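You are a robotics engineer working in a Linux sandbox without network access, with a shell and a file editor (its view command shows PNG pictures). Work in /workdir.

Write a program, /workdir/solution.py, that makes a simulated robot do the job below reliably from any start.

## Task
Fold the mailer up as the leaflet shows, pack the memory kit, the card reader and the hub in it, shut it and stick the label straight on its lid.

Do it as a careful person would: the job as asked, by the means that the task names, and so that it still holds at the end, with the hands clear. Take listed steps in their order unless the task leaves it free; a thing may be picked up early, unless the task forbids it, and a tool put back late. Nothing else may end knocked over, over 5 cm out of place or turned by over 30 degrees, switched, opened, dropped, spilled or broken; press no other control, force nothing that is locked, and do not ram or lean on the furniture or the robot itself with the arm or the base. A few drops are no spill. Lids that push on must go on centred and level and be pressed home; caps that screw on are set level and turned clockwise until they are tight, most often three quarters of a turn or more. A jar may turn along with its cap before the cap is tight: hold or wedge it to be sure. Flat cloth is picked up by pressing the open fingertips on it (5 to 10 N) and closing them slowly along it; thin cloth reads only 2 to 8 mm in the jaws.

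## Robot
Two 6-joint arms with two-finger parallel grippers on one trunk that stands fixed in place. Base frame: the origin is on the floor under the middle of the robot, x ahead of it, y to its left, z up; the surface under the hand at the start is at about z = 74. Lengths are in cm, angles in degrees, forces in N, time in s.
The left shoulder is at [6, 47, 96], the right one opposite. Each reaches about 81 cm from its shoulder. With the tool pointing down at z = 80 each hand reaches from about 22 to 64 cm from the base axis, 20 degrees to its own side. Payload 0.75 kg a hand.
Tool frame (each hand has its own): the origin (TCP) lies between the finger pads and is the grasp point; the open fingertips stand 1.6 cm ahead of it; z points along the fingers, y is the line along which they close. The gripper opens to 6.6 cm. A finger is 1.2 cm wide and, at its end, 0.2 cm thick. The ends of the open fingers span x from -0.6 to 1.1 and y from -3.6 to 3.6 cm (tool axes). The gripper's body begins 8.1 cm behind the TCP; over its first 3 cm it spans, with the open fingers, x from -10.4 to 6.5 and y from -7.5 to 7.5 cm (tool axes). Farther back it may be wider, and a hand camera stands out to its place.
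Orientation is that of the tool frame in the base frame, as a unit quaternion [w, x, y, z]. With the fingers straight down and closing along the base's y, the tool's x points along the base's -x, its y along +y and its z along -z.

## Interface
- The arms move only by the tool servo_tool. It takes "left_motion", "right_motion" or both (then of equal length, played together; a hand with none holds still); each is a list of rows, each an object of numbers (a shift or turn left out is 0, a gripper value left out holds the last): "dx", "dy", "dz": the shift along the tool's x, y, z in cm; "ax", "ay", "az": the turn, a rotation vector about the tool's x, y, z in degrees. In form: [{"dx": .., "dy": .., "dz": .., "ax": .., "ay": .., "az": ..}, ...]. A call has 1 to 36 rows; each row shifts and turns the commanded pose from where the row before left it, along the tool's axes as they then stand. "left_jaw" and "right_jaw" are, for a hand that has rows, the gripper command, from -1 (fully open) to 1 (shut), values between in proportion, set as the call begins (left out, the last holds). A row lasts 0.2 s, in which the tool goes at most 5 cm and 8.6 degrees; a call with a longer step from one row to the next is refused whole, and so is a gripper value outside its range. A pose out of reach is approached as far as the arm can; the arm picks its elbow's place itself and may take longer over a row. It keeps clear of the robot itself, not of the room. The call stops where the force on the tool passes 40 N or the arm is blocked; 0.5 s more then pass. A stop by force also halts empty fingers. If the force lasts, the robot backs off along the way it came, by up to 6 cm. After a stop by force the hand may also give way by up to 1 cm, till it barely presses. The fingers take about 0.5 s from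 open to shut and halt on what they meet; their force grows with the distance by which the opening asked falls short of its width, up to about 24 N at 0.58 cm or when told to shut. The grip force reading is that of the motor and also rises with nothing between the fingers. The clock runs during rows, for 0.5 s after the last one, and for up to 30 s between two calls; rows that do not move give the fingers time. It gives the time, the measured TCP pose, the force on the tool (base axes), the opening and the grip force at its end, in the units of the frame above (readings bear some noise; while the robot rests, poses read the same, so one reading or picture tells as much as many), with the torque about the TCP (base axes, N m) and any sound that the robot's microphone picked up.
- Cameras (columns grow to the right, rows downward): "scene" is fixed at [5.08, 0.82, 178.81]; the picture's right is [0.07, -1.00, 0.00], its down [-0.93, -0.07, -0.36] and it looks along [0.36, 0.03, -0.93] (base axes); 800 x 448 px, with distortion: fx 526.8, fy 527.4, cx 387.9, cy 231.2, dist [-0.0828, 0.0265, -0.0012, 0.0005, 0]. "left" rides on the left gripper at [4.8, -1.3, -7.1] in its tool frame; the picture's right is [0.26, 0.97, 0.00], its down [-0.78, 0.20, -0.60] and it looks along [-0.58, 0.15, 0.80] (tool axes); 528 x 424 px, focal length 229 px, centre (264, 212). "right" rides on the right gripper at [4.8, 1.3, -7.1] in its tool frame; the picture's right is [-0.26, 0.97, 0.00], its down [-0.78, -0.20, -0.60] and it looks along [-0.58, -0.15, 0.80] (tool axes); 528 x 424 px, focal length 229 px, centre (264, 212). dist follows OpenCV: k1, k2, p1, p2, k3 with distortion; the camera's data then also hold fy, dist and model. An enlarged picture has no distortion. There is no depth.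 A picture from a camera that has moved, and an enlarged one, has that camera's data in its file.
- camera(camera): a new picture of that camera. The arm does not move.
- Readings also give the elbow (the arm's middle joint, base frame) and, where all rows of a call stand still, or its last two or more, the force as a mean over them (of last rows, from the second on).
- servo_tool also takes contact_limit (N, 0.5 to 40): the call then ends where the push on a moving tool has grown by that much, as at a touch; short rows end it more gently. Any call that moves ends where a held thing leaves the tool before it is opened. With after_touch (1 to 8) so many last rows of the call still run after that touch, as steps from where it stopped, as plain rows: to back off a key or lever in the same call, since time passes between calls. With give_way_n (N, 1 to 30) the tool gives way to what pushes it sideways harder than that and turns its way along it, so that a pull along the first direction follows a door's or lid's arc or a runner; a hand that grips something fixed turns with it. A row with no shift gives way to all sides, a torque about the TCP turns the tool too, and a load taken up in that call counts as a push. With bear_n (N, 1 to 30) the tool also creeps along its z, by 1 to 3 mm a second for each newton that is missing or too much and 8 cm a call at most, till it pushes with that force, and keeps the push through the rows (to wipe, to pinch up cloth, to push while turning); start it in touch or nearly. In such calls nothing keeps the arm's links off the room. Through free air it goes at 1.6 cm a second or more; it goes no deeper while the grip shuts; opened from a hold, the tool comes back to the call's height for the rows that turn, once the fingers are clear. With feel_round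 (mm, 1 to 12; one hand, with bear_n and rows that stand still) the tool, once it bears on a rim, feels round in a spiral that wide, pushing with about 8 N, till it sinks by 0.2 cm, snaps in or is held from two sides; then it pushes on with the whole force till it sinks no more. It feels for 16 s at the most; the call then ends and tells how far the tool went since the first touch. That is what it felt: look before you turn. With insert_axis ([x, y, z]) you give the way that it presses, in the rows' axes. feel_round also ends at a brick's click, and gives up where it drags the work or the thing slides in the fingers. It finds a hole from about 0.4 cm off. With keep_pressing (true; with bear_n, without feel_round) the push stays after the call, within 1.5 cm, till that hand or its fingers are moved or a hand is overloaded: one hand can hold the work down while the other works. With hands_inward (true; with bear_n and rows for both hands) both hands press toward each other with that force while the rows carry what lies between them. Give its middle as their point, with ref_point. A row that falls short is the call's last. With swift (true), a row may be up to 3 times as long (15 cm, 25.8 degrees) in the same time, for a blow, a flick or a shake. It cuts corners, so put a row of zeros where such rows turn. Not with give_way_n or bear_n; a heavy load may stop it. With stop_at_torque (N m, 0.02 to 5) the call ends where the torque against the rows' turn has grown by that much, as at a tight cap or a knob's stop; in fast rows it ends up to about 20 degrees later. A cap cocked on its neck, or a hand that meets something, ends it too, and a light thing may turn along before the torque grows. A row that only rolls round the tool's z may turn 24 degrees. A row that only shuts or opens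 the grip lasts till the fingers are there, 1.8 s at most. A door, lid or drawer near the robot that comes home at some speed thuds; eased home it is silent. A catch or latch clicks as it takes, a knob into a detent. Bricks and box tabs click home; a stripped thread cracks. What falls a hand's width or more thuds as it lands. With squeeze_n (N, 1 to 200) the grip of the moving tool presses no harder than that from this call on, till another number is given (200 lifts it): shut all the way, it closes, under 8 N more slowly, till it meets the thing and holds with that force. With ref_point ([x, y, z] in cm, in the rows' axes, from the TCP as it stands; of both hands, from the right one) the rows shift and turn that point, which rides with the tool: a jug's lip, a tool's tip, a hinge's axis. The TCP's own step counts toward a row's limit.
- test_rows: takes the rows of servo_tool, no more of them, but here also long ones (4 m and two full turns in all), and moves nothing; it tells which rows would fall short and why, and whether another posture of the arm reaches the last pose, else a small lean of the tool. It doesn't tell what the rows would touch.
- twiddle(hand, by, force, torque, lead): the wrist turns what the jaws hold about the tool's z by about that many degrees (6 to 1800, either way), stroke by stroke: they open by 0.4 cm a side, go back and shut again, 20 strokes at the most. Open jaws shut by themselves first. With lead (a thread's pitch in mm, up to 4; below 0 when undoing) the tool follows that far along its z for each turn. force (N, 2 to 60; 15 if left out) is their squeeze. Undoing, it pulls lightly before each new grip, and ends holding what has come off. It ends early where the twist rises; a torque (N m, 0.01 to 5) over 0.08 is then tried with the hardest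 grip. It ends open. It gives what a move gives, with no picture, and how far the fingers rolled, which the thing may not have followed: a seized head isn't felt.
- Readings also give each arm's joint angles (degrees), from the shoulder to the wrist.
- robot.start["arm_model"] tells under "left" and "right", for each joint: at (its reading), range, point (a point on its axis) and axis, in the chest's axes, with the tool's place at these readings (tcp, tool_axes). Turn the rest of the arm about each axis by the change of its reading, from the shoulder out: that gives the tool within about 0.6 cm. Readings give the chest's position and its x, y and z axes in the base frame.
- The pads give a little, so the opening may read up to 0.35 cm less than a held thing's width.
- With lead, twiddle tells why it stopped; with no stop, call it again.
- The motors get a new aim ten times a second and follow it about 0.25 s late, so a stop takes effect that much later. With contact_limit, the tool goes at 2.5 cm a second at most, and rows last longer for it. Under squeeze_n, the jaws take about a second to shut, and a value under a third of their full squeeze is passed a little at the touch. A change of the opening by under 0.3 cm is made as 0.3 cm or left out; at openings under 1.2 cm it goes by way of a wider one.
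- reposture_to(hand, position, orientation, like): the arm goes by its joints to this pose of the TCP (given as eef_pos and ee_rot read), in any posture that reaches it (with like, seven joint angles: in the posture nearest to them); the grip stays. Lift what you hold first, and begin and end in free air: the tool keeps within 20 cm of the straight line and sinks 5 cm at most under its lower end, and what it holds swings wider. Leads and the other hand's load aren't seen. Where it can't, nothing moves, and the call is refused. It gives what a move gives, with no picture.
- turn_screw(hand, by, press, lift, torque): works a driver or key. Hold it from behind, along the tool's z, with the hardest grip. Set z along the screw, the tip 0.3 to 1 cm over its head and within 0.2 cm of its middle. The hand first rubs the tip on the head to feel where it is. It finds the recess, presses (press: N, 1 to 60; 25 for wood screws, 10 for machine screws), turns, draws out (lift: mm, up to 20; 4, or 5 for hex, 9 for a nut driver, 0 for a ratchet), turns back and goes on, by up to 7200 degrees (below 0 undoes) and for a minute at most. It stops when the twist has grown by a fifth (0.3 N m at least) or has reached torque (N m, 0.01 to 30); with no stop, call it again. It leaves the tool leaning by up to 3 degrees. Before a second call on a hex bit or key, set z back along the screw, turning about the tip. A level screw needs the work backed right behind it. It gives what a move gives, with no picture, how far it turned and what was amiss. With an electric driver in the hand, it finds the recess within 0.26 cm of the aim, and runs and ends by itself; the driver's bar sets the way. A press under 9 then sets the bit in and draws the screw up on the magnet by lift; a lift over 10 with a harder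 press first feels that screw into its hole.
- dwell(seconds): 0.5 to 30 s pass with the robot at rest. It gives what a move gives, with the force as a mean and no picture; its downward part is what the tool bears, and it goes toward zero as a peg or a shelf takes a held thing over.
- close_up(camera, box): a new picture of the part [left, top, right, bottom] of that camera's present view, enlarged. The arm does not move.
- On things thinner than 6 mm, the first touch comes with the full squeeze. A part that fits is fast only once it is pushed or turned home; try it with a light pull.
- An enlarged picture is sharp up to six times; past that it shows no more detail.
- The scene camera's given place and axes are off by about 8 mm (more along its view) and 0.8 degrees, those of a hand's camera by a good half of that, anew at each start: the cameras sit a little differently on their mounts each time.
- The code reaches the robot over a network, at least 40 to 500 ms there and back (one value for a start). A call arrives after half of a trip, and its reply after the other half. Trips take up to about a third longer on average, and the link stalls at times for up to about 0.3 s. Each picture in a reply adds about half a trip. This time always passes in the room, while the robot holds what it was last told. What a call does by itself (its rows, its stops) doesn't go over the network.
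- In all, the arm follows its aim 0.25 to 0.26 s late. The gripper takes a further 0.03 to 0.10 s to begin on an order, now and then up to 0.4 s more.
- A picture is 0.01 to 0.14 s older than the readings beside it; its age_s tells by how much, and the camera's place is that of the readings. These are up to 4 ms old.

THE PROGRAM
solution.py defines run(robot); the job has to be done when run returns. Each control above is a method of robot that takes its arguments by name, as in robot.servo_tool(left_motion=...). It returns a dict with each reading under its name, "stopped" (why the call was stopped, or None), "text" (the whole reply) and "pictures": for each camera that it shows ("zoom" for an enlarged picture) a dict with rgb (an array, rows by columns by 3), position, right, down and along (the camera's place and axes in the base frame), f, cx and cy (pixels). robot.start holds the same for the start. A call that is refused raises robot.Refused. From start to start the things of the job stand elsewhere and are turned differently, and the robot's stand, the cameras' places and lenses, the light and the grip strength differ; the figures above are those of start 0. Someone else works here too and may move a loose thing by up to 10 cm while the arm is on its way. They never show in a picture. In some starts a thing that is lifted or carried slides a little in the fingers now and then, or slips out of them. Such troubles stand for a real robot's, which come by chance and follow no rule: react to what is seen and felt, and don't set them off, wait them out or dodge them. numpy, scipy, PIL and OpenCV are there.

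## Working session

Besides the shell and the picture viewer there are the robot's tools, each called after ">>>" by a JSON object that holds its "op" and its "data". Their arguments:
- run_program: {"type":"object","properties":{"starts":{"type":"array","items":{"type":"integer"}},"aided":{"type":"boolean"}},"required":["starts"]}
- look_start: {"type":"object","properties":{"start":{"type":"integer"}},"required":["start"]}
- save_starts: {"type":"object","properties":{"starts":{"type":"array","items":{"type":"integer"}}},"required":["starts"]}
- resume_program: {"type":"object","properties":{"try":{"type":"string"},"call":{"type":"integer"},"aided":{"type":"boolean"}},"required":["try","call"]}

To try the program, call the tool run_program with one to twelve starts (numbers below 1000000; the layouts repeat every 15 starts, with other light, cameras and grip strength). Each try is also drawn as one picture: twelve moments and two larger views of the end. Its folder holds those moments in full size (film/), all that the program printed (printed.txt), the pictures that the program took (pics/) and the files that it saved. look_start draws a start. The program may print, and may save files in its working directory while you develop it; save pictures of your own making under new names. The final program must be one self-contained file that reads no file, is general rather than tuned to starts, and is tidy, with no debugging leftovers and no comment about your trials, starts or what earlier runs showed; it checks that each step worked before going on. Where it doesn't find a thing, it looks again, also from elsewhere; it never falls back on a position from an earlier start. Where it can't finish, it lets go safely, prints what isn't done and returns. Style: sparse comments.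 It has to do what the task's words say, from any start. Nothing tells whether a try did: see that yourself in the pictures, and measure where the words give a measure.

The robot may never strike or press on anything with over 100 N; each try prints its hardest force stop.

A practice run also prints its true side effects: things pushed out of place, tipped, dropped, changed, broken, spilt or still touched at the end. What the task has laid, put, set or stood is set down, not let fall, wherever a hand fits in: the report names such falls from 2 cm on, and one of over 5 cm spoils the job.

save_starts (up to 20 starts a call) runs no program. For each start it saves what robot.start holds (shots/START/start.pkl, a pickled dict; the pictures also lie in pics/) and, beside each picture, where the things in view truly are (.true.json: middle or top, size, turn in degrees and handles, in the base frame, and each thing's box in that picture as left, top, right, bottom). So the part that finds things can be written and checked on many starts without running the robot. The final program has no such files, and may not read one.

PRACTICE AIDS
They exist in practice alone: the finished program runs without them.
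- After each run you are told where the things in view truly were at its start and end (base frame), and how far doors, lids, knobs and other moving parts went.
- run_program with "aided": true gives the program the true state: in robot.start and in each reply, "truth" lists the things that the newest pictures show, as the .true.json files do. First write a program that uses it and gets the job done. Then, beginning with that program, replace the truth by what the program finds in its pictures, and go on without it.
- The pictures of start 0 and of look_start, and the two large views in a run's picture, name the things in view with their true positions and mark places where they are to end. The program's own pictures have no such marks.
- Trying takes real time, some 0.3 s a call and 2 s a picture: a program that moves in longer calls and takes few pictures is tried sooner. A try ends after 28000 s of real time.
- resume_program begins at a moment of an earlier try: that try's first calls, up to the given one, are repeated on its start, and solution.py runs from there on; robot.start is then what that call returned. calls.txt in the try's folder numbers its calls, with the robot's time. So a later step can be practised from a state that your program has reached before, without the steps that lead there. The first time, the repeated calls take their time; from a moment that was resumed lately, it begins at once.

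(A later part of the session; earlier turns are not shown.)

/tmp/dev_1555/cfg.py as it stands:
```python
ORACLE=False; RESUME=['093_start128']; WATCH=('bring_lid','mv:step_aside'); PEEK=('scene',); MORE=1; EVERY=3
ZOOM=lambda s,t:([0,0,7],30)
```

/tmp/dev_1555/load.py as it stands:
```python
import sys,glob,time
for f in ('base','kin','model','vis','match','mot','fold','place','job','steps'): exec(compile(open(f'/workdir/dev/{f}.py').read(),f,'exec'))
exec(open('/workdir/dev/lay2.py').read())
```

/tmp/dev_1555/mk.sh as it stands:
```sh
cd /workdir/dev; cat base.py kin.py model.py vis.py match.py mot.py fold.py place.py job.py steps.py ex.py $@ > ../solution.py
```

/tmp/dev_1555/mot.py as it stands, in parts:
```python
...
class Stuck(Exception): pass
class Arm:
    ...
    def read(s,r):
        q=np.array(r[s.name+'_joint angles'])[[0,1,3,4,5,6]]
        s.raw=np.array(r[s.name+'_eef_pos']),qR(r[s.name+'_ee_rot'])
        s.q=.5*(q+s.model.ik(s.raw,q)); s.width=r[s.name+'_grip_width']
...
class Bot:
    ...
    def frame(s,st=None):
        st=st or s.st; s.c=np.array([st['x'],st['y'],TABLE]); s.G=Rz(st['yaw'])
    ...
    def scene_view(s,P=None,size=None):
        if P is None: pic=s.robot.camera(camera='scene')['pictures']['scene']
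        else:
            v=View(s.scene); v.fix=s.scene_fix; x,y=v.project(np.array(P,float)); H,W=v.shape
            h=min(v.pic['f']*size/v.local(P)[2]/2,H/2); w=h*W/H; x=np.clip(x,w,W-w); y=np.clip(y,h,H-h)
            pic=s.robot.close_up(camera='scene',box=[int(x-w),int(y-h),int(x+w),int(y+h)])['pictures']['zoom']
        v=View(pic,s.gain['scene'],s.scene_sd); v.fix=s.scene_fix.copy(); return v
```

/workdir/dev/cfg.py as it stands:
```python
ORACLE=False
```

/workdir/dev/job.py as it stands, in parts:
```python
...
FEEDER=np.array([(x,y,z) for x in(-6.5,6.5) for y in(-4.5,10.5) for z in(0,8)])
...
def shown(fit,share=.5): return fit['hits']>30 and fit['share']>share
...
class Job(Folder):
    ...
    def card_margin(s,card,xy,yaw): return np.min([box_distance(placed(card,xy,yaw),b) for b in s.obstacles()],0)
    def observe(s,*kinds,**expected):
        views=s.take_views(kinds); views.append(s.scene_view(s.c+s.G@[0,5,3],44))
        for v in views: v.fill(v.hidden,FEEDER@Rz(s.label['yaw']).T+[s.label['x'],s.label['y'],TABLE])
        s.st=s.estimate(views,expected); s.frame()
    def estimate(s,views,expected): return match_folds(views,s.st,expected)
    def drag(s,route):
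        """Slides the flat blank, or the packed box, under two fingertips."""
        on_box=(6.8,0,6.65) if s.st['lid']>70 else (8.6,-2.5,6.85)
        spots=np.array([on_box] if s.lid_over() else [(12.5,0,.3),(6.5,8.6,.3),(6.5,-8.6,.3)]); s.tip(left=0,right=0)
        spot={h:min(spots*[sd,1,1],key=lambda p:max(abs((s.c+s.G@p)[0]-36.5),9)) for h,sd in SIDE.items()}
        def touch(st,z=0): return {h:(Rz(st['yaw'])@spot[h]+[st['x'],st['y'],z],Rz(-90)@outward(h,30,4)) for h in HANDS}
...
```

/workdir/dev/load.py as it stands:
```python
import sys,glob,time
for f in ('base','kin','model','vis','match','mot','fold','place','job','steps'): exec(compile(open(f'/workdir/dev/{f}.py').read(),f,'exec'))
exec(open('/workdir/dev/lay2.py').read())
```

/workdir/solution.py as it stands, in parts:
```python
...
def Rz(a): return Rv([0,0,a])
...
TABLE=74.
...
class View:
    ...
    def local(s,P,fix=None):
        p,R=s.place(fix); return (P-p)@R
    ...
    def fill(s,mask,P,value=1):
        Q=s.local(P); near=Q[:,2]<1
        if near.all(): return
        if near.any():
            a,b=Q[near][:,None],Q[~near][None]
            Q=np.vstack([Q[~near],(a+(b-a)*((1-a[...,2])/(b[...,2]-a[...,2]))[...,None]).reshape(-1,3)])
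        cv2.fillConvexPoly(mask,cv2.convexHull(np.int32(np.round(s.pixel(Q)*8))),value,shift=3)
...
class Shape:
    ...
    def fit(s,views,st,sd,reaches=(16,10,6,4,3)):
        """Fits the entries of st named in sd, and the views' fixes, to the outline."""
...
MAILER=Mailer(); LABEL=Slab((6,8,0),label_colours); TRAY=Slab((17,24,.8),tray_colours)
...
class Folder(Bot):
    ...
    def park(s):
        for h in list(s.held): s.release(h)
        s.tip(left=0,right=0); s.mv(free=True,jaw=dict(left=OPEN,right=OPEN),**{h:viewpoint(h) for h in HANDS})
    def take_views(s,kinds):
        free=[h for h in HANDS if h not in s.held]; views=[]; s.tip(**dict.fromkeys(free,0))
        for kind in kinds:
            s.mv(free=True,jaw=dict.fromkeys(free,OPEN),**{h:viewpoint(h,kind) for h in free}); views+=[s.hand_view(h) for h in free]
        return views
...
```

```bash
cd /workdir/dev; python - <<'E'
t=open('job.py').read()
a=t.index("    def observe(s,*kinds,**expected):"); b=t.index("    def estimate(s,views,expected)")
t=t[:a]+'''    def observe(s,*kinds,**expected):
        """Looks at the mailer and updates its place and folds; where the pictures fit badly, it looks from elsewhere."""
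        for kinds in kinds,('front','aft'):
            views=s.take_views(kinds); views.append(s.scene_view(s.c+s.G@[0,5,3],44))
            for v in views: v.fill(v.hidden,FEEDER@Rz(s.label['yaw']).T+[s.label['x'],s.label['y'],TABLE])
            st=s.estimate(views,expected)
            if shown(MAILER.fit(views,st,{},(3,))[1],.19): s.st=st; return s.frame()
            s.park()
        raise Stuck('the mailer does not lie as it should')
'''+t[b:]
open('job.py','w').write(t)
t=open('mot.py').read()
t=t.replace("""H,W=v.shape
            h=min(v.pic['f']*size/v.local(P)[2]/2,H/2); w=h*W/H; x=np.clip(x,w,W-w); y=np.clip(y,h,H-h)
            pic=s.robot.close_up(camera='scene',box=[int(x-w),int(y-h),int(x+w),int(y+h)])""","""rows,cols=v.shape
            dy=min(v.pic['f']*size/v.local(P)[2]/2,rows/2); dx=dy*cols/rows; x=np.clip(x,dx,cols-dx); y=np.clip(y,dy,rows-dy)
            pic=s.robot.close_up(camera='scene',box=[int(x-dx),int(y-dy),int(x+dx),int(y+dy)])""")
open('mot.py','w').write(t)
E
sh mk.sh cfg.py; grep -n "rows,cols" mot.py; python -c "import ast;ast.parse(open('/workdir/solution.py').read())"; timeout 500 python dry.py 0 2>&1 | tail -8
```

```text
107:            v=View(s.scene); v.fix=s.scene_fix; x,y=v.project(np.array(P,float)); rows,cols=v.shape
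Traceback (most recent call last):
  File "/workdir/dev/dry.py", line 46, in <module>
    j=Dry(SimpleNamespace(start=ST)); j.L=LAY[k]; j.out={}; j.rows=0; j.moves=''; m=pose(LAY[k]['mailer']); m.pop('z'); j.st.update(m); j.work()
                                                                                                                                        ~~~~~~^^
  File "job", line 213, in work
  File "job", line 84, in observe
  File "vis", line 97, in fit
AttributeError: 'types.SimpleNamespace' object has no attribute 'fix'
```

```bash
cd /workdir/dev; grep -n "estimate\|def observe" dry.py; sed -i 's/    def estimate(s,views,expected).*/    def observe(s,*kinds,**expected): s.take_views(kinds); s.st.update(expected); s.frame()/' dry.py; timeout 500 python dry.py 0 2>&1 | tail -4 | cut -c1-300
```

```text
38:    def estimate(s,views,expected): return {**s.st,**expected}
0 1095s  (40,5,-90) (33,-11,-86) (37,-1,-90) (37,12,-90) 
    hold:28 cardl 0.5; hold:29 cardl 0.4; prise_lid:73 cardl 0.4; prise_lid:74 cardl 0.4; raise_lid:83 cardl 0.4; haul_back:95 cardl 0.4; fold_ear:108 cardl 0.6; fold_ear:109 cardl 0.9; tuck_ears:123 cardr 1.1; fold_wing:206 hands 0.8; fold_wing:207 hands 0.9; set_down:162 cardl 0.8; set_down:164 ca
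```

>>> {"op": "run_program", "data": {"starts": [165,166,167,168,169,170,171,172,173,174,177,179], "aided": true}}

```text
start 165: the program ran to its end; ended at 1276 s after 820 calls; force stops 0; side effects: none; picture: runs/120_start165/film.png
truly, at the start (base frame, cm): mailer middle [33.1, 8.8, 74.1], turned -71.0 degrees; memory kit middle [41.6, 40.1, 75.2], turned 67.0 degrees; mailer inside top [33.4, 8.9, 74.3], turned -71.0 degrees; card reader middle [48.6, 37.1, 75.2], turned 67.0 degrees; hub middle [55.6, 34.1, 75.2], turned 67.0 degrees; label middle [46.3, -39.5, 81.5], turned -59.0 degrees; mailer right front ear middle [28.6, -4.7, 74.1], turned to -0.0 degrees (shut 90.0, open 0.0); mailer left inner wall middle [26.8, 27.5, 74.1], turned to 0.0 degrees (shut 90.0, open 0.0); mailer left wall top middle [27.9, 24.1, 74.1], turned to 0.0 degrees (shut 90.0, open 0.0); mailer right outer wall middle [37.1, -3.1, 74.1], turned to -0.0 degrees (shut 90.0, open 0.0); mailer right wall top middle [38.2, -6.5, 74.1], turned to 0.0 degrees (shut 90.0, open 0.0); mailer left back ear middle [37.5, 22.3, 74.1], turned to 0.0 degrees (shut 90.0, open 0.0); mailer left outer wall middle [29.0, 20.8, 74.1], turned to -0.0 degrees (shut 90.0, open 0.0); mailer front wall middle [24.9, 6.1, 74.1], turned to 0.0 degrees (shut 90.0, open 0.0); mailer right inner wall middle [39.3, -9.9, 74.1], turned to 0.0 degrees (shut 90.0, open 0.0); mailer left lid wing middle [45.9, 24.3, 74.1], turned to 0.0 degrees (shut 90.0, open 0.0)
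truly, at the end (base frame, cm): mailer middle [34.7, 11.7, 74.1], turned -83.0 degrees; label middle [35.3, 10.7, 80.6], turned -82.0 degrees; mailer right wall top middle [35.9, 2.8, 80.6], turned to 94.5 degrees (shut 90.0, open 0.0); mailer left wall top middle [33.6, 20.7, 80.6], turned to 93.8 degrees (shut 90.0, open 0.0); mailer right outer wall middle [35.9, 2.4, 77.4], turned to 89.6 degrees (shut 90.0, open 0.0); mailer right lid wing middle [35.9, 3.6, 78.0], turned to 89.9 degrees (shut 90.0, open 0.0); mailer left outer wall middle [33.6, 21.0, 77.4], turned to 89.6 degrees (shut 90.0, open 0.0); mailer left lid wing middle [33.9, 19.8, 78.0], turned to 91.0 degrees (shut 90.0, open 0.0); mailer right inner wall middle [35.8, 3.1, 77.4], turned to 84.9 degrees (shut 90.0, open 0.0); mailer left inner wall middle [33.6, 20.3, 77.4], turned to 85.6 degrees (shut 90.0, open 0.0); mailer lid middle [34.8, 11.7, 80.4], turned to 91.5 degrees (shut 90.0, open 0.0); mailer front wall middle [29.3, 11.0, 77.4], turned to 89.4 degrees (shut 90.0, open 0.0); mailer back wall middle [40.0, 12.4, 77.4], turned to 91.0 degrees (shut 90.0, open 0.0); order tray middle [48.6, 37.1, 74.4], turned 67.0 degrees; label feeder middle [50.0, -37.3, 77.7], turned -59.0 degrees; mailer leaflet middle [77.3, -1.5, 87.3], turned -101.0 degrees
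truly, parts that move: mailer right front ear turns from 90 (shut) to 0 (open) degrees: -0 at the start, -14.1 to 172 on the way, 89.5 at the end; mailer left inner wall turns from 90 (shut) to 0 (open) degrees: 0 at the start, 0 to 108.1 on the way, 85.6 at the end; mailer left wall top turns from 90 (shut) to 0 (open) degrees: 0 at the start, -0.5 to 98.8 on the way, 93.8 at the end; mailer right outer wall turns from 90 (shut) to 0 (open) degrees: -0 at the start, -0 to 90.5 on the way, 89.6 at the end; mailer right wall top turns from 90 (shut) to 0 (open) degrees: 0 at the start, 0 to 99.3 on the way, 94.5 at the end; mailer left back ear turns from 90 (shut) to 0 (open) degrees: 0 at the start, -42.6 to 165.4 on the way, 89.5 at the end; mailer left outer wall turns from 90 (shut) to 0 (open) degrees: -0 at the start, -1 to 90.4 on the way, 89.6 at the end; mailer front wall turns from 90 (shut) to 0 (open) degrees: 0 at the start, 0 to 141.8 on the way, 89.4 at the end

start 166: the program ran to its end; ended at 1507 s after 861 calls; force stops 0; side effects: none; picture: runs/120_start166/film.png
truly, at the start (base frame, cm): mailer middle [36.8, 7.6, 74.1], turned -113.0 degrees; memory kit middle [42.1, 39.2, 75.2], turned 92.0 degrees; mailer inside top [37.2, 7.4, 74.3], turned -113.0 degrees; card reader middle [49.7, 39.4, 75.2], turned 92.0 degrees; hub middle [57.3, 39.6, 75.2], turned 92.0 degrees; label middle [43.1, -29.7, 81.5], turned -119.0 degrees; mailer left inner wall middle [44.5, 25.7, 74.1], turned to 0.0 degrees (shut 90.0, open 0.0); mailer left wall top middle [43.1, 22.5, 74.1], turned to 0.0 degrees (shut 90.0, open 0.0); mailer left front ear middle [33.4, 21.4, 74.1], turned to -0.0 degrees (shut 90.0, open 0.0);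 order tray middle [49.7, 39.4, 74.4], turned 92.0 degrees; mailer left outer wall middle [41.7, 19.2, 74.1], turned to -0.0 degrees (shut 90.0, open 0.0); mailer right front ear middle [24.5, 0.4, 74.1], turned to -0.0 degrees (shut 90.0, open 0.0); mailer right outer wall middle [31.9, -4.0, 74.1], turned to -0.0 degrees (shut 90.0, open 0.0); mailer right wall top middle [30.5, -7.3, 74.1], turned to 0.0 degrees (shut 90.0, open 0.0); mailer right inner wall middle [29.1, -10.6, 74.1], turned to 0.0 degrees (shut 90.0, open 0.0); mailer left back ear middle [49.1, 14.8, 74.1], turned to 0.0 degrees (shut 90.0, open 0.0)
truly, at the end (base frame, cm): mailer middle [31.8, 1.9, 74.1], turned -85.0 degrees; label middle [32.6, 1.2, 80.6], turned -86.0 degrees; mailer left wall top middle [31.0, 10.9, 80.6], turned to 93.9 degrees (shut 90.0, open 0.0); mailer right wall top middle [32.5, -7.1, 80.6], turned to 94.3 degrees (shut 90.0, open 0.0); mailer left outer wall middle [30.9, 11.2, 77.4], turned to 89.6 degrees (shut 90.0, open 0.0); mailer right outer wall middle [32.6, -7.4, 77.4], turned to 89.6 degrees (shut 90.0, open 0.0); mailer right lid wing middle [32.6, -6.2, 78.0], turned to 90.5 degrees (shut 90.0, open 0.0); mailer left lid wing middle [31.2, 10.0, 78.0], turned to 92.1 degrees (shut 90.0, open 0.0); mailer left inner wall middle [31.0, 10.5, 77.4], turned to 85.4 degrees (shut 90.0, open 0.0); mailer right inner wall middle [32.5, -6.7, 77.4], turned to 85.1 degrees (shut 90.0, open 0.0); mailer lid middle [31.8, 1.9, 80.4], turned to 91.5 degrees (shut 90.0, open 0.0); mailer front wall middle [26.3, 1.4, 77.4], turned to 89.4 degrees (shut 90.0, open 0.0); mailer back wall middle [37.1, 2.4, 77.4], turned to 91.0 degrees (shut 90.0, open 0.0);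 label feeder middle [46.8, -31.8, 77.7], turned -119.0 degrees; order tray middle [49.7, 39.4, 74.4], turned 92.0 degrees
truly, parts that move: mailer left inner wall turns from 90 (shut) to 0 (open) degrees: 0 at the start, 0 to 107.1 on the way, 85.4 at the end; mailer left wall top turns from 90 (shut) to 0 (open) degrees: 0 at the start, 0 to 98.1 on the way, 93.9 at the end; mailer left front ear turns from 90 (shut) to 0 (open) degrees: -0 at the start, -43.1 to 172 on the way, 89.5 at the end; mailer left outer wall turns from 90 (shut) to 0 (open) degrees: -0 at the start, -1.1 to 90.6 on the way, 89.6 at the end; mailer right front ear turns from 90 (shut) to 0 (open) degrees: -0 at the start, -43.1 to 168.9 on the way, 89.5 at the end; mailer right outer wall turns from 90 (shut) to 0 (open) degrees: -0 at the start, -0 to 90.4 on the way, 89.6 at the end; mailer right wall top turns from 90 (shut) to 0 (open) degrees: 0 at the start, 0 to 99.5 on the way, 94.3 at the end; mailer right inner wall turns from 90 (shut) to 0 (open) degrees: 0 at the start, 0 to 106.6 on the way, 85.1 at the end

start 167: the program ran to its end; ended at 1235 s after 779 calls; force stops 1, the hardest at 45 N; side effects: none; picture: runs/120_start167/film.png
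truly, at the start (base frame, cm): mailer middle [32.4, 0.1, 74.1], turned -95.0 degrees; memory kit middle [29.2, 39.7, 75.2], turned 102.0 degrees; mailer inside top [32.8, 0.1, 74.3], turned -95.0 degrees; card reader middle [36.6, 41.2, 75.2], turned 102.0 degrees; hub middle [44.1, 42.7, 75.2], turned 102.0 degrees; label middle [35.8, -39.3, 81.5], turned -52.0 degrees; mailer front wall middle [23.8, 0.8, 74.1], turned to 0.0 degrees (shut 90.0, open 0.0); mailer right front ear middle [23.0, -10.5, 74.1], turned to -0.0 degrees (shut 90.0, open 0.0); mailer left front ear middle [24.8, 12.1, 74.1], turned to -0.0 degrees (shut 90.0, open 0.0); mailer back wall middle [41.1, -0.6, 74.1], turned to -0.0 degrees (shut 90.0, open 0.0); mailer right outer wall middle [31.4, -12.4, 74.1], turned to -0.0 degrees (shut 90.0, open 0.0); mailer left outer wall middle [33.4, 12.7, 74.1], turned to -0.0 degrees (shut 90.0, open 0.0); mailer right wall top middle [31.1, -16.0, 74.1], turned to 0.0 degrees (shut 90.0, open 0.0); mailer right back ear middle [40.0, -11.9, 74.1], turned to 0.0 degrees (shut 90.0, open 0.0); mailer left wall top middle [33.7, 16.3, 74.1], turned to 0.0 degrees (shut 90.0, open 0.0); mailer left back ear middle [41.8, 10.8, 74.1], turned to 0.0 degrees (shut 90.0, open 0.0)
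truly, at the end (base frame, cm): mailer middle [30.7, 4.2, 74.1], turned -84.0 degrees; label middle [31.0, 3.6, 80.6], turned -81.0 degrees; mailer left wall top middle [29.7, 13.2, 80.6], turned to 93.7 degrees (shut 90.0, open 0.0); mailer right wall top middle [31.6, -4.8, 80.6], turned to 94.5 degrees (shut 90.0, open 0.0); mailer left outer wall middle [29.6, 13.5, 77.4], turned to 89.6 degrees (shut 90.0, open 0.0); mailer right outer wall middle [31.7, -5.1, 77.4], turned to 89.6 degrees (shut 90.0, open 0.0); mailer right lid wing middle [31.7, -3.9, 78.0], turned to 90.6 degrees (shut 90.0, open 0.0); mailer left lid wing middle [29.9, 12.3, 78.0], turned to 92.3 degrees (shut 90.0, open 0.0); mailer left inner wall middle [29.7, 12.8, 77.4], turned to 85.7 degrees (shut 90.0, open 0.0); mailer right inner wall middle [31.6, -4.4, 77.4], turned to 84.9 degrees (shut 90.0, open 0.0); mailer lid middle [30.7, 4.2, 80.4], turned to 91.5 degrees (shut 90.0, open 0.0); mailer front wall middle [25.3, 3.6, 77.4], turned to 89.4 degrees (shut 90.0, open 0.0); mailer back wall middle [36.0, 4.8, 77.4], turned to 91.0 degrees (shut 90.0, open 0.0); order tray middle [36.6, 41.2, 74.4], turned 102.0 degrees; label feeder middle [39.1, -36.6, 77.7], turned -52.0 degrees
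truly, parts that move: mailer front wall turns from 90 (shut) to 0 (open) degrees: 0 at the start, 0 to 150.3 on the way, 89.4 at the end; mailer right front ear turns from 90 (shut) to 0 (open) degrees: -0 at the start, -39.5 to 169.8 on the way, 89.5 at the end; mailer left front ear turns from 90 (shut) to 0 (open) degrees: -0 at the start, -39.5 to 170.9 on the way, 89.5 at the end; mailer back wall turns from 90 (shut) to 0 (open) degrees: -0 at the start, -0 to 115.3 on the way, 91 at the end; mailer right outer wall turns from 90 (shut) to 0 (open) degrees: -0 at the start, -0.9 to 90.4 on the way, 89.6 at the end; mailer left outer wall turns from 90 (shut) to 0 (open) degrees: -0 at the start, -0 to 90.6 on the way, 89.6 at the end; mailer right wall top turns from 90 (shut) to 0 (open) degrees: 0 at the start, -0.6 to 99.4 on the way, 94.5 at the end; mailer right back ear turns from 90 (shut) to 0 (open) degrees: 0 at the start, -44.7 to 162.5 on the way, 89.5 at the end

start 168: the program ran to its end; ended at 1360 s after 817 calls; force stops 0; side effects: none; picture: runs/120_start168/film.png
truly, at the start (base frame, cm): mailer middle [35.4, 11.3, 74.1], turned -87.0 degrees; memory kit middle [45.4, 42.0, 75.2], turned 82.0 degrees; mailer inside top [35.8, 11.3, 74.3], turned -87.0 degrees; card reader middle [52.9, 40.9, 75.2], turned 82.0 degrees; hub middle [60.5, 39.9, 75.2], turned 82.0 degrees; label middle [32.9, -32.3, 81.5], turned -95.0 degrees; mailer right front ear middle [27.4, -0.4, 74.1], turned to -0.0 degrees (shut 90.0, open 0.0); mailer right outer wall middle [35.9, -1.3, 74.1], turned to -0.0 degrees (shut 90.0, open 0.0); mailer front wall middle [26.7, 10.9, 74.1], turned to 0.0 degrees (shut 90.0, open 0.0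); mailer right wall top middle [36.1, -4.8, 74.1], turned to 0.0 degrees (shut 90.0, open 0.0); mailer right inner wall middle [36.2, -8.4, 74.1], turned to 0.0 degrees (shut 90.0, open 0.0); mailer right back ear middle [44.4, 0.3, 74.1], turned to 0.0 degrees (shut 90.0, open 0.0); mailer left inner wall middle [34.5, 31.0, 74.1], turned to 0.0 degrees (shut 90.0, open 0.0); mailer left wall top middle [34.6, 27.5, 74.1], turned to 0.0 degrees (shut 90.0, open 0.0); mailer back wall middle [44.0, 11.7, 74.1], turned to -0.0 degrees (shut 90.0, open 0.0); mailer left outer wall middle [34.8, 23.9, 74.1], turned to -0.0 degrees (shut 90.0, open 0.0)
truly, at the end (base frame, cm): mailer middle [31.9, 5.9, 74.1], turned -82.0 degrees; label middle [32.0, 5.5, 80.6], turned -82.0 degrees; mailer right wall top middle [33.2, -3.0, 80.6], turned to 93.8 degrees (shut 90.0, open 0.0); mailer left wall top middle [30.6, 14.8, 80.6], turned to 93.8 degrees (shut 90.0, open 0.0); mailer right outer wall middle [33.2, -3.3, 77.4], turned to 89.6 degrees (shut 90.0, open 0.0); mailer right lid wing middle [33.2, -2.2, 78.0], turned to 90.6 degrees (shut 90.0, open 0.0); mailer left outer wall middle [30.5, 15.2, 77.4], turned to 89.6 degrees (shut 90.0, open 0.0); mailer left lid wing middle [30.8, 14.0, 78.0], turned to 91.4 degrees (shut 90.0, open 0.0); mailer right inner wall middle [33.1, -2.6, 77.4], turned to 85.5 degrees (shut 90.0, open 0.0); mailer left inner wall middle [30.6, 14.5, 77.4], turned to 85.6 degrees (shut 90.0, open 0.0); mailer lid middle [31.9, 5.9, 80.4], turned to 91.5 degrees (shut 90.0, open 0.0); mailer front wall middle [26.5, 5.1, 77.4], turned to 89.4 degrees (shut 90.0, open 0.0); mailer tuck flap middle [26.8, 5.2, 77.3], turned to 88.1 degrees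 (shut 90.0, open 0.0); mailer back wall middle [37.1, 6.7, 77.4], turned to 91.0 degrees (shut 90.0, open 0.0); label feeder middle [37.1, -32.7, 77.7], turned -95.0 degrees; order tray middle [52.9, 40.9, 74.4], turned 82.0 degrees
truly, parts that move: mailer right front ear turns from 90 (shut) to 0 (open) degrees: -0 at the start, -25.6 to 172 on the way, 89.5 at the end; mailer right outer wall turns from 90 (shut) to 0 (open) degrees: -0 at the start, -0.7 to 90.4 on the way, 89.6 at the end; mailer front wall turns from 90 (shut) to 0 (open) degrees: 0 at the start, 0 to 145.7 on the way, 89.4 at the end; mailer right wall top turns from 90 (shut) to 0 (open) degrees: 0 at the start, 0 to 98.2 on the way, 93.8 at the end; mailer right inner wall turns from 90 (shut) to 0 (open) degrees: 0 at the start, 0 to 105.2 on the way, 85.5 at the end; mailer right back ear turns from 90 (shut) to 0 (open) degrees: 0 at the start, -39 to 161 on the way, 89.5 at the end; mailer left inner wall turns from 90 (shut) to 0 (open) degrees: 0 at the start, 0 to 106.7 on the way, 85.6 at the end; mailer left wall top turns from 90 (shut) to 0 (open) degrees: 0 at the start, -0.7 to 99.7 on the way, 93.8 at the end

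start 169: the program ran to its end; ended at 1531 s after 833 calls; force stops 0; side effects: none; picture: runs/120_start169/film.png
truly, at the start (base frame, cm): mailer middle [37.6, 14.1, 74.1], turned -63.0 degrees; memory kit middle [42.9, 51.1, 75.2], turned -125.0 degrees; mailer inside top [38.0, 14.3, 74.3], turned -63.0 degrees; card reader middle [36.7, 55.5, 75.2], turned -125.0 degrees; hub middle [30.5, 59.9, 75.2], turned -125.0 degrees; label middle [43.4, -23.0, 81.5], turned -122.0 degrees; mailer right front ear middle [35.3, 0.1, 74.1], turned to -0.0 degrees (shut 90.0, open 0.0); mailer front wall middle [30.0, 10.1, 74.1], turned to 0.0 degrees (shut 90.0, open 0.0); mailer right outer wall middle [43.4, 2.9, 74.1], turned to -0.0 degrees (shut 90.0, open 0.0); mailer right wall top middle [45.1, -0.3, 74.1], turned to 0.0 degrees (shut 90.0, open 0.0); mailer left inner wall middle [28.6, 31.6, 74.1], turned to 0.0 degrees (shut 90.0, open 0.0); mailer right inner wall middle [46.7, -3.4, 74.1], turned to 0.0 degrees (shut 90.0, open 0.0); mailer left wall top middle [30.2, 28.5, 74.1], turned to 0.0 degrees (shut 90.0, open 0.0); mailer left back ear middle [39.9, 28.1, 74.1], turned to 0.0 degrees (shut 90.0, open 0.0); mailer left front ear middle [24.8, 20.3, 74.1], turned to -0.0 degrees (shut 90.0, open 0.0); mailer left outer wall middle [31.8, 25.3, 74.1], turned to -0.0 degrees (shut 90.0, open 0.0)
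truly, at the end (base frame, cm): mailer middle [38.5, 10.7, 74.1], turned -86.0 degrees; label middle [38.8, 10.0, 80.6], turned -86.0 degrees; mailer right wall top middle [39.2, 1.7, 80.6], turned to 94.0 degrees (shut 90.0, open 0.0); mailer left wall top middle [37.9, 19.7, 80.6], turned to 93.8 degrees (shut 90.0, open 0.0); mailer right outer wall middle [39.2, 1.4, 77.4], turned to 89.6 degrees (shut 90.0, open 0.0); mailer right lid wing middle [39.3, 2.6, 78.0], turned to 91.9 degrees (shut 90.0, open 0.0); mailer left outer wall middle [37.9, 20.0, 77.4], turned to 89.6 degrees (shut 90.0, open 0.0); mailer right inner wall middle [39.1, 2.1, 77.4], turned to 85.3 degrees (shut 90.0, open 0.0); mailer left lid wing middle [38.1, 18.8, 78.0], turned to 92.6 degrees (shut 90.0, open 0.0); mailer left inner wall middle [37.9, 19.3, 77.4], turned to 85.5 degrees (shut 90.0, open 0.0); mailer lid middle [38.6, 10.7, 80.4], turned to 91.5 degrees (shut 90.0, open 0.0); mailer front wall middle [33.1, 10.3, 77.4], turned to 89.4 degrees (shut 90.0, open 0.0); mailer back wall middle [43.9, 11.1, 77.4], turned to 91.0 degrees (shut 90.0, open 0.0); label feeder middle [47.0, -25.3, 77.7], turned -122.0 degrees; order tray middle [36.7, 55.5, 74.4], turned -125.0 degrees; mailer leaflet middle [77.6, 14.4, 87.3], turned -89.0 degrees
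truly, parts that move: mailer right front ear turns from 90 (shut) to 0 (open) degrees: -0 at the start, -58.8 to 168.4 on the way, 89.5 at the end; mailer front wall turns from 90 (shut) to 0 (open) degrees: 0 at the start, 0 to 155.4 on the way, 89.4 at the end; mailer right outer wall turns from 90 (shut) to 0 (open) degrees: -0 at the start, -0 to 90.4 on the way, 89.6 at the end; mailer right wall top turns from 90 (shut) to 0 (open) degrees: 0 at the start, -0.5 to 98.6 on the way, 94 at the end; mailer left inner wall turns from 90 (shut) to 0 (open) degrees: 0 at the start, 0 to 102.7 on the way, 85.5 at the end; mailer right inner wall turns from 90 (shut) to 0 (open) degrees: 0 at the start, -0.1 to 106.2 on the way, 85.3 at the end; mailer left wall top turns from 90 (shut) to 0 (open) degrees: 0 at the start, 0 to 94.9 on the way, 93.8 at the end; mailer left back ear turns from 90 (shut) to 0 (open) degrees: 0 at the start, -78.8 to 164.4 on the way, 89.5 at the end

start 170: the program ran to its end; ended at 1313 s after 810 calls; force stops 0; side effects: none; picture: runs/120_start170/film.png
truly, at the start (base frame, cm): mailer middle [34.3, 8.9, 74.1], turned -129.0 degrees; memory kit middle [45.7, 40.2, 75.2], turned 146.0 degrees; mailer inside top [34.6, 8.6, 74.3], turned -129.0 degrees; card reader middle [50.0, 46.5, 75.2], turned 146.0 degrees; hub middle [54.2, 52.8, 75.2], turned 146.0 degrees; label middle [45.6, -25.8, 81.5], turned -100.0 degrees; mailer right outer wall middle [26.4, -1.0, 74.1], turned to -0.0 degrees (shut 90.0, open 0.0); mailer right wall top middle [24.2, -3.8, 74.1], turned to 0.0 degrees (shut 90.0, open 0.0); mailer right front ear middle [20.5, 5.3, 74.1], turned to -0.0 degrees (shut 90.0, open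 0.0); mailer right back ear middle [33.8, -5.3, 74.1], turned to 0.0 degrees (shut 90.0, open 0.0); mailer right inner wall middle [22.0, -6.5, 74.1], turned to 0.0 degrees (shut 90.0, open 0.0); mailer front wall middle [27.5, 14.3, 74.1], turned to 0.0 degrees (shut 90.0, open 0.0); mailer back wall middle [41.0, 3.5, 74.1], turned to -0.0 degrees (shut 90.0, open 0.0); mailer right lid wing middle [41.0, -10.1, 74.1], turned to 0.0 degrees (shut 90.0, open 0.0); mailer lid middle [47.7, -1.8, 74.1], turned to -0.0 degrees (shut 90.0, open 0.0); mailer left outer wall middle [42.1, 18.7, 74.1], turned to -0.0 degrees (shut 90.0, open 0.0)
truly, at the end (base frame, cm): mailer middle [35.3, 9.5, 74.1], turned -82.0 degrees; label middle [36.1, 8.7, 80.6], turned -82.0 degrees; mailer right wall top middle [36.6, 0.5, 80.6], turned to 94.2 degrees (shut 90.0, open 0.0); mailer left wall top middle [34.0, 18.4, 80.6], turned to 93.9 degrees (shut 90.0, open 0.0); mailer right outer wall middle [36.6, 0.2, 77.4], turned to 89.6 degrees (shut 90.0, open 0.0); mailer left outer wall middle [34.0, 18.7, 77.4], turned to 89.6 degrees (shut 90.0, open 0.0); mailer right lid wing middle [36.6, 1.4, 78.0], turned to 90.7 degrees (shut 90.0, open 0.0); mailer left lid wing middle [34.3, 17.5, 78.0], turned to 91.7 degrees (shut 90.0, open 0.0); mailer right inner wall middle [36.5, 0.9, 77.4], turned to 85.1 degrees (shut 90.0, open 0.0); mailer left inner wall middle [34.1, 18.0, 77.4], turned to 85.4 degrees (shut 90.0, open 0.0); mailer lid middle [35.3, 9.5, 80.4], turned to 91.5 degrees (shut 90.0, open 0.0); mailer front wall middle [29.9, 8.7, 77.4], turned to 89.4 degrees (shut 90.0, open 0.0); mailer tuck flap middle [30.2, 8.7, 77.3], turned to 88.1 degrees (shut 90.0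, open 0.0); mailer back wall middle [40.6, 10.2, 77.4], turned to 91.0 degrees (shut 90.0, open 0.0); label feeder middle [49.8, -26.5, 77.7], turned -100.0 degrees; order tray middle [50.0, 46.5, 74.4], turned 146.0 degrees
truly, parts that move: mailer right outer wall turns from 90 (shut) to 0 (open) degrees: -0 at the start, -0.2 to 90.4 on the way, 89.6 at the end; mailer right wall top turns from 90 (shut) to 0 (open) degrees: 0 at the start, 0 to 98.6 on the way, 94.2 at the end; mailer right front ear turns from 90 (shut) to 0 (open) degrees: -0 at the start, -24.6 to 168.1 on the way, 89.5 at the end; mailer right back ear turns from 90 (shut) to 0 (open) degrees: 0 at the start, -48.5 to 162.6 on the way, 89.6 at the end; mailer right inner wall turns from 90 (shut) to 0 (open) degrees: 0 at the start, 0 to 100.3 on the way, 85.1 at the end; mailer front wall turns from 90 (shut) to 0 (open) degrees: 0 at the start, 0 to 145.4 on the way, 89.4 at the end; mailer back wall turns from 90 (shut) to 0 (open) degrees: -0 at the start, -0 to 112.9 on the way, 91 at the end; mailer right lid wing turns from 90 (shut) to 0 (open) degrees: 0 at the start, 0 to 172 on the way, 90.7 at the end

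start 171: the program ran to its end; ended at 1356 s after 841 calls; force stops 0; side effects: none; picture: runs/120_start171/film.png
truly, at the start (base frame, cm): mailer middle [32.5, 14.2, 74.1], turned -88.0 degrees; memory kit middle [53.7, 45.1, 75.2], turned -117.0 degrees; mailer inside top [32.9, 14.2, 74.3], turned -88.0 degrees; card reader middle [47.0, 48.5, 75.2], turned -117.0 degrees; hub middle [40.2, 52.0, 75.2], turned -117.0 degrees; label middle [34.1, -28.1, 81.5], turned -103.0 degrees; mailer right front ear middle [24.5, 2.5, 74.1], turned to -0.0 degrees (shut 90.0, open 0.0); mailer right outer wall middle [33.0, 1.6, 74.1], turned to -0.0 degrees (shut 90.0, open 0.0); mailer right wall top middle [33.2, -2.0, 74.1], turned to 0.0 degrees (shut 90.0, open 0.0); mailer right inner wall middle [33.3, -5.5, 74.1], turned to 0.0 degrees (shut 90.0, open 0.0); mailer front wall middle [23.9, 13.8, 74.1], turned to 0.0 degrees (shut 90.0, open 0.0); mailer right back ear middle [41.5, 3.2, 74.1], turned to 0.0 degrees (shut 90.0, open 0.0); mailer back wall middle [41.2, 14.5, 74.1], turned to -0.0 degrees (shut 90.0, open 0.0); mailer right lid wing middle [50.1, 4.3, 74.1], turned to 0.0 degrees (shut 90.0, open 0.0); mailer left front ear middle [23.6, 25.2, 74.1], turned to -0.0 degrees (shut 90.0, open 0.0); mailer left outer wall middle [32.0, 26.8, 74.1], turned to -0.0 degrees (shut 90.0, open 0.0)
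truly, at the end (base frame, cm): mailer middle [38.3, 10.6, 74.1], turned -90.0 degrees; label middle [38.6, 9.9, 80.6], turned -90.0 degrees; mailer right wall top middle [38.3, 1.6, 80.6], turned to 93.8 degrees (shut 90.0, open 0.0); mailer left wall top middle [38.3, 19.6, 80.6], turned to 93.6 degrees (shut 90.0, open 0.0); mailer right outer wall middle [38.3, 1.3, 77.4], turned to 89.6 degrees (shut 90.0, open 0.0); mailer right lid wing middle [38.5, 2.4, 78.0], turned to 90.7 degrees (shut 90.0, open 0.0); mailer left outer wall middle [38.3, 20.0, 77.4], turned to 89.6 degrees (shut 90.0, open 0.0); mailer right inner wall middle [38.3, 2.0, 77.4], turned to 85.6 degrees (shut 90.0, open 0.0); mailer left lid wing middle [38.4, 18.7, 78.0], turned to 92.2 degrees (shut 90.0, open 0.0); mailer left inner wall middle [38.3, 19.3, 77.4], turned to 85.8 degrees (shut 90.0, open 0.0); mailer lid middle [38.3, 10.6, 80.4], turned to 91.5 degrees (shut 90.0, open 0.0); mailer front wall middle [32.9, 10.6, 77.4], turned to 89.4 degrees (shut 90.0, open 0.0); mailer back wall middle [43.6, 10.6, 77.4], turned to 91.0 degrees (shut 90.0, open 0.0); label feeder middle [38.3, -29.0, 77.7], turned -103.0 degrees; order tray middle [47.0, 48.5, 74.4], turned -117.0 degrees; mailer leaflet middle [78.3, 13.4, 87.3], turned -95.0 degrees
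truly, parts that move: mailer right front ear turns from 90 (shut) to 0 (open) degrees: -0 at the start, -25.3 to 165 on the way, 89.5 at the end; mailer right outer wall turns from 90 (shut) to 0 (open) degrees: -0 at the start, -1 to 90.4 on the way, 89.6 at the end; mailer right wall top turns from 90 (shut) to 0 (open) degrees: 0 at the start, -0.2 to 99.4 on the way, 93.8 at the end; mailer right inner wall turns from 90 (shut) to 0 (open) degrees: 0 at the start, -0.2 to 106.2 on the way, 85.6 at the end; mailer front wall turns from 90 (shut) to 0 (open) degrees: 0 at the start, 0 to 145.7 on the way, 89.4 at the end; mailer right back ear turns from 90 (shut) to 0 (open) degrees: 0 at the start, -40.6 to 161.3 on the way, 89.5 at the end; mailer back wall turns from 90 (shut) to 0 (open) degrees: -0 at the start, -0 to 113.4 on the way, 91 at the end; mailer right lid wing turns from 90 (shut) to 0 (open) degrees: 0 at the start, 0 to 172 on the way, 90.7 at the end

start 172: the program ran to its end; ended at 1468 s after 872 calls; force stops 0; side effects: none; picture: runs/120_start172/film.png
truly, at the start (base frame, cm): mailer middle [36.1, 14.9, 74.1], turned -90.0 degrees; memory kit middle [53.7, 51.6, 75.2], turned 0.0 degrees; mailer inside top [36.5, 14.9, 74.3], turned -90.0 degrees; card reader middle [53.7, 44.0, 75.2], turned 0.0 degrees; hub middle [53.7, 36.4, 75.2], turned 0.0 degrees; label middle [38.8, -26.5, 81.5], turned -66.0 degrees; mailer right front ear middle [27.6, 3.5, 74.1], turned to -0.0 degrees (shut 90.0, open 0.0); mailer right wall top middle [36.1, -1.3, 74.1], turned to 0.0 degrees (shut 90.0, open 0.0); mailer right outer wall middle [36.1, 2.3, 74.1], turned to -0.0 degrees (shut 90.0, open 0.0); mailer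 left inner wall middle [36.1, 34.6, 74.1], turned to 0.0 degrees (shut 90.0, open 0.0); mailer right inner wall middle [36.1, -4.8, 74.1], turned to 0.0 degrees (shut 90.0, open 0.0); mailer left wall top middle [36.1, 31.1, 74.1], turned to 0.0 degrees (shut 90.0, open 0.0); mailer left outer wall middle [36.1, 27.5, 74.1], turned to -0.0 degrees (shut 90.0, open 0.0); mailer left back ear middle [44.6, 26.3, 74.1], turned to 0.0 degrees (shut 90.0, open 0.0); mailer front wall middle [27.4, 14.9, 74.1], turned to 0.0 degrees (shut 90.0, open 0.0); mailer right back ear middle [44.6, 3.5, 74.1], turned to 0.0 degrees (shut 90.0, open 0.0)
truly, at the end (base frame, cm): mailer middle [35.4, 9.6, 74.1], turned -86.0 degrees; label middle [35.7, 8.8, 80.6], turned -85.0 degrees; mailer right wall top middle [36.1, 0.6, 80.6], turned to 94.0 degrees (shut 90.0, open 0.0); mailer left wall top middle [34.7, 18.6, 80.6], turned to 94.1 degrees (shut 90.0, open 0.0); mailer right outer wall middle [36.1, 0.3, 77.4], turned to 89.6 degrees (shut 90.0, open 0.0); mailer left outer wall middle [34.7, 19.0, 77.4], turned to 89.6 degrees (shut 90.0, open 0.0); mailer right lid wing middle [36.2, 1.5, 78.0], turned to 91.0 degrees (shut 90.0, open 0.0); mailer left lid wing middle [34.9, 17.7, 78.0], turned to 92.1 degrees (shut 90.0, open 0.0); mailer right inner wall middle [36.1, 1.0, 77.4], turned to 85.4 degrees (shut 90.0, open 0.0); mailer left inner wall middle [34.7, 18.2, 77.4], turned to 85.2 degrees (shut 90.0, open 0.0); mailer lid middle [35.4, 9.6, 80.4], turned to 91.5 degrees (shut 90.0, open 0.0); mailer front wall middle [30.0, 9.2, 77.4], turned to 89.4 degrees (shut 90.0, open 0.0); mailer tuck flap middle [30.3, 9.2, 77.3], turned to 88.1 degrees (shut 90.0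, open 0.0); label feeder middle [42.7, -24.7, 77.7], turned -66.0 degrees; mailer back wall middle [40.7, 10.0, 77.4], turned to 91.0 degrees (shut 90.0, open 0.0); order tray middle [53.7, 44.0, 74.4], turned 0.0 degrees
truly, parts that move: mailer right front ear turns from 90 (shut) to 0 (open) degrees: -0 at the start, -26.6 to 171.8 on the way, 89.5 at the end; mailer right wall top turns from 90 (shut) to 0 (open) degrees: 0 at the start, -0.2 to 98.4 on the way, 94 at the end; mailer right outer wall turns from 90 (shut) to 0 (open) degrees: -0 at the start, -0.7 to 90.4 on the way, 89.6 at the end; mailer left inner wall turns from 90 (shut) to 0 (open) degrees: 0 at the start, 0 to 97.2 on the way, 85.2 at the end; mailer right inner wall turns from 90 (shut) to 0 (open) degrees: 0 at the start, 0 to 113.8 on the way, 85.4 at the end; mailer left wall top turns from 90 (shut) to 0 (open) degrees: 0 at the start, 0 to 98.8 on the way, 94.1 at the end; mailer left outer wall turns from 90 (shut) to 0 (open) degrees: -0 at the start, -1.2 to 90.4 on the way, 89.6 at the end; mailer left back ear turns from 90 (shut) to 0 (open) degrees: 0 at the start, -78.8 to 166.6 on the way, 89.5 at the end

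start 173: the program ran to its end; ended at 1429 s after 820 calls; force stops 0; side effects: none; picture: runs/120_start173/film.png
truly, at the start (base frame, cm): mailer middle [37.3, -8.7, 74.1], turned -109.0 degrees; memory kit middle [52.2, 21.3, 75.2], turned 172.0 degrees; mailer inside top [37.7, -8.9, 74.3], turned -109.0 degrees; card reader middle [53.2, 28.8, 75.2], turned 172.0 degrees; hub middle [54.2, 36.3, 75.2], turned 172.0 degrees; label middle [42.3, -41.3, 81.5], turned -69.0 degrees; mailer left inner wall middle [43.6, 10.0, 74.1], turned to 0.0 degrees (shut 90.0, open 0.0); mailer left wall top middle [42.4, 6.6, 74.1], turned to 0.0 degrees (shut 90.0, open 0.0); mailer right outer wall middle [33.3, -20.7, 74.1], turned to -0.0 degrees (shut 90.0, open 0.0); mailer front wall middle [29.1, -6.0, 74.1], turned to 0.0 degrees (shut 90.0, open 0.0); mailer right front ear middle [25.6, -16.8, 74.1], turned to -0.0 degrees (shut 90.0, open 0.0); mailer left front ear middle [32.8, 4.8, 74.1], turned to -0.0 degrees (shut 90.0, open 0.0); mailer right wall top middle [32.1, -24.1, 74.1], turned to 0.0 degrees (shut 90.0, open 0.0); mailer left outer wall middle [41.3, 3.2, 74.1], turned to -0.0 degrees (shut 90.0, open 0.0); mailer back wall middle [45.5, -11.5, 74.1], turned to -0.0 degrees (shut 90.0, open 0.0); mailer right back ear middle [41.7, -22.2, 74.1], turned to 0.0 degrees (shut 90.0, open 0.0)
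truly, at the end (base frame, cm): mailer middle [34.0, 13.4, 74.1], turned -87.0 degrees; label middle [34.4, 12.6, 80.6], turned -87.0 degrees; mailer left wall top middle [33.6, 22.4, 80.6], turned to 94.0 degrees (shut 90.0, open 0.0); mailer right wall top middle [34.4, 4.4, 80.6], turned to 94.4 degrees (shut 90.0, open 0.0); mailer left outer wall middle [33.6, 22.7, 77.4], turned to 89.6 degrees (shut 90.0, open 0.0); mailer right outer wall middle [34.4, 4.1, 77.4], turned to 89.6 degrees (shut 90.0, open 0.0); mailer right lid wing middle [34.5, 5.2, 78.0], turned to 90.3 degrees (shut 90.0, open 0.0); mailer left lid wing middle [33.8, 21.5, 78.0], turned to 91.6 degrees (shut 90.0, open 0.0); mailer left front ear middle [30.6, 22.3, 77.3], turned to 89.5 degrees (shut 90.0, open 0.0); mailer left inner wall middle [33.6, 22.0, 77.4], turned to 85.4 degrees (shut 90.0, open 0.0); mailer right inner wall middle [34.4, 4.8, 77.4], turned to 85.0 degrees (shut 90.0, open 0.0); mailer lid middle [34.1, 13.4, 80.4], turned to 91.5 degrees (shut 90.0, open 0.0); mailer front wall middle [28.6, 13.2, 77.4], turned to 89.4 degrees (shut 90.0, open 0.0); mailer tuck flap middle [28.9, 13.2, 77.3], turned to 88.1 degrees (shut 90.0, open 0.0); mailer back wall middle [39.4, 13.6, 77.4], turned to 91.0 degrees (shut 90.0, open 0.0); order tray middle [53.2, 28.8, 74.4], turned 172.0 degrees
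truly, parts that move: mailer left inner wall turns from 90 (shut) to 0 (open) degrees: 0 at the start, 0 to 99.9 on the way, 85.4 at the end; mailer left wall top turns from 90 (shut) to 0 (open) degrees: 0 at the start, 0 to 99.2 on the way, 94 at the end; mailer right outer wall turns from 90 (shut) to 0 (open) degrees: -0 at the start, -0 to 90.4 on the way, 89.6 at the end; mailer front wall turns from 90 (shut) to 0 (open) degrees: 0 at the start, 0 to 145.7 on the way, 89.4 at the end; mailer right front ear turns from 90 (shut) to 0 (open) degrees: -0 at the start, -25.5 to 165.8 on the way, 89.5 at the end; mailer left front ear turns from 90 (shut) to 0 (open) degrees: -0 at the start, -25.5 to 168 on the way, 89.5 at the end; mailer right wall top turns from 90 (shut) to 0 (open) degrees: 0 at the start, -0.3 to 98.3 on the way, 94.4 at the end; mailer left outer wall turns from 90 (shut) to 0 (open) degrees: -0 at the start, -1 to 90.4 on the way, 89.6 at the end

start 174: the program ran to its end; ended at 1398 s after 791 calls; force stops 0; side effects: none; picture: runs/120_start174/film.png
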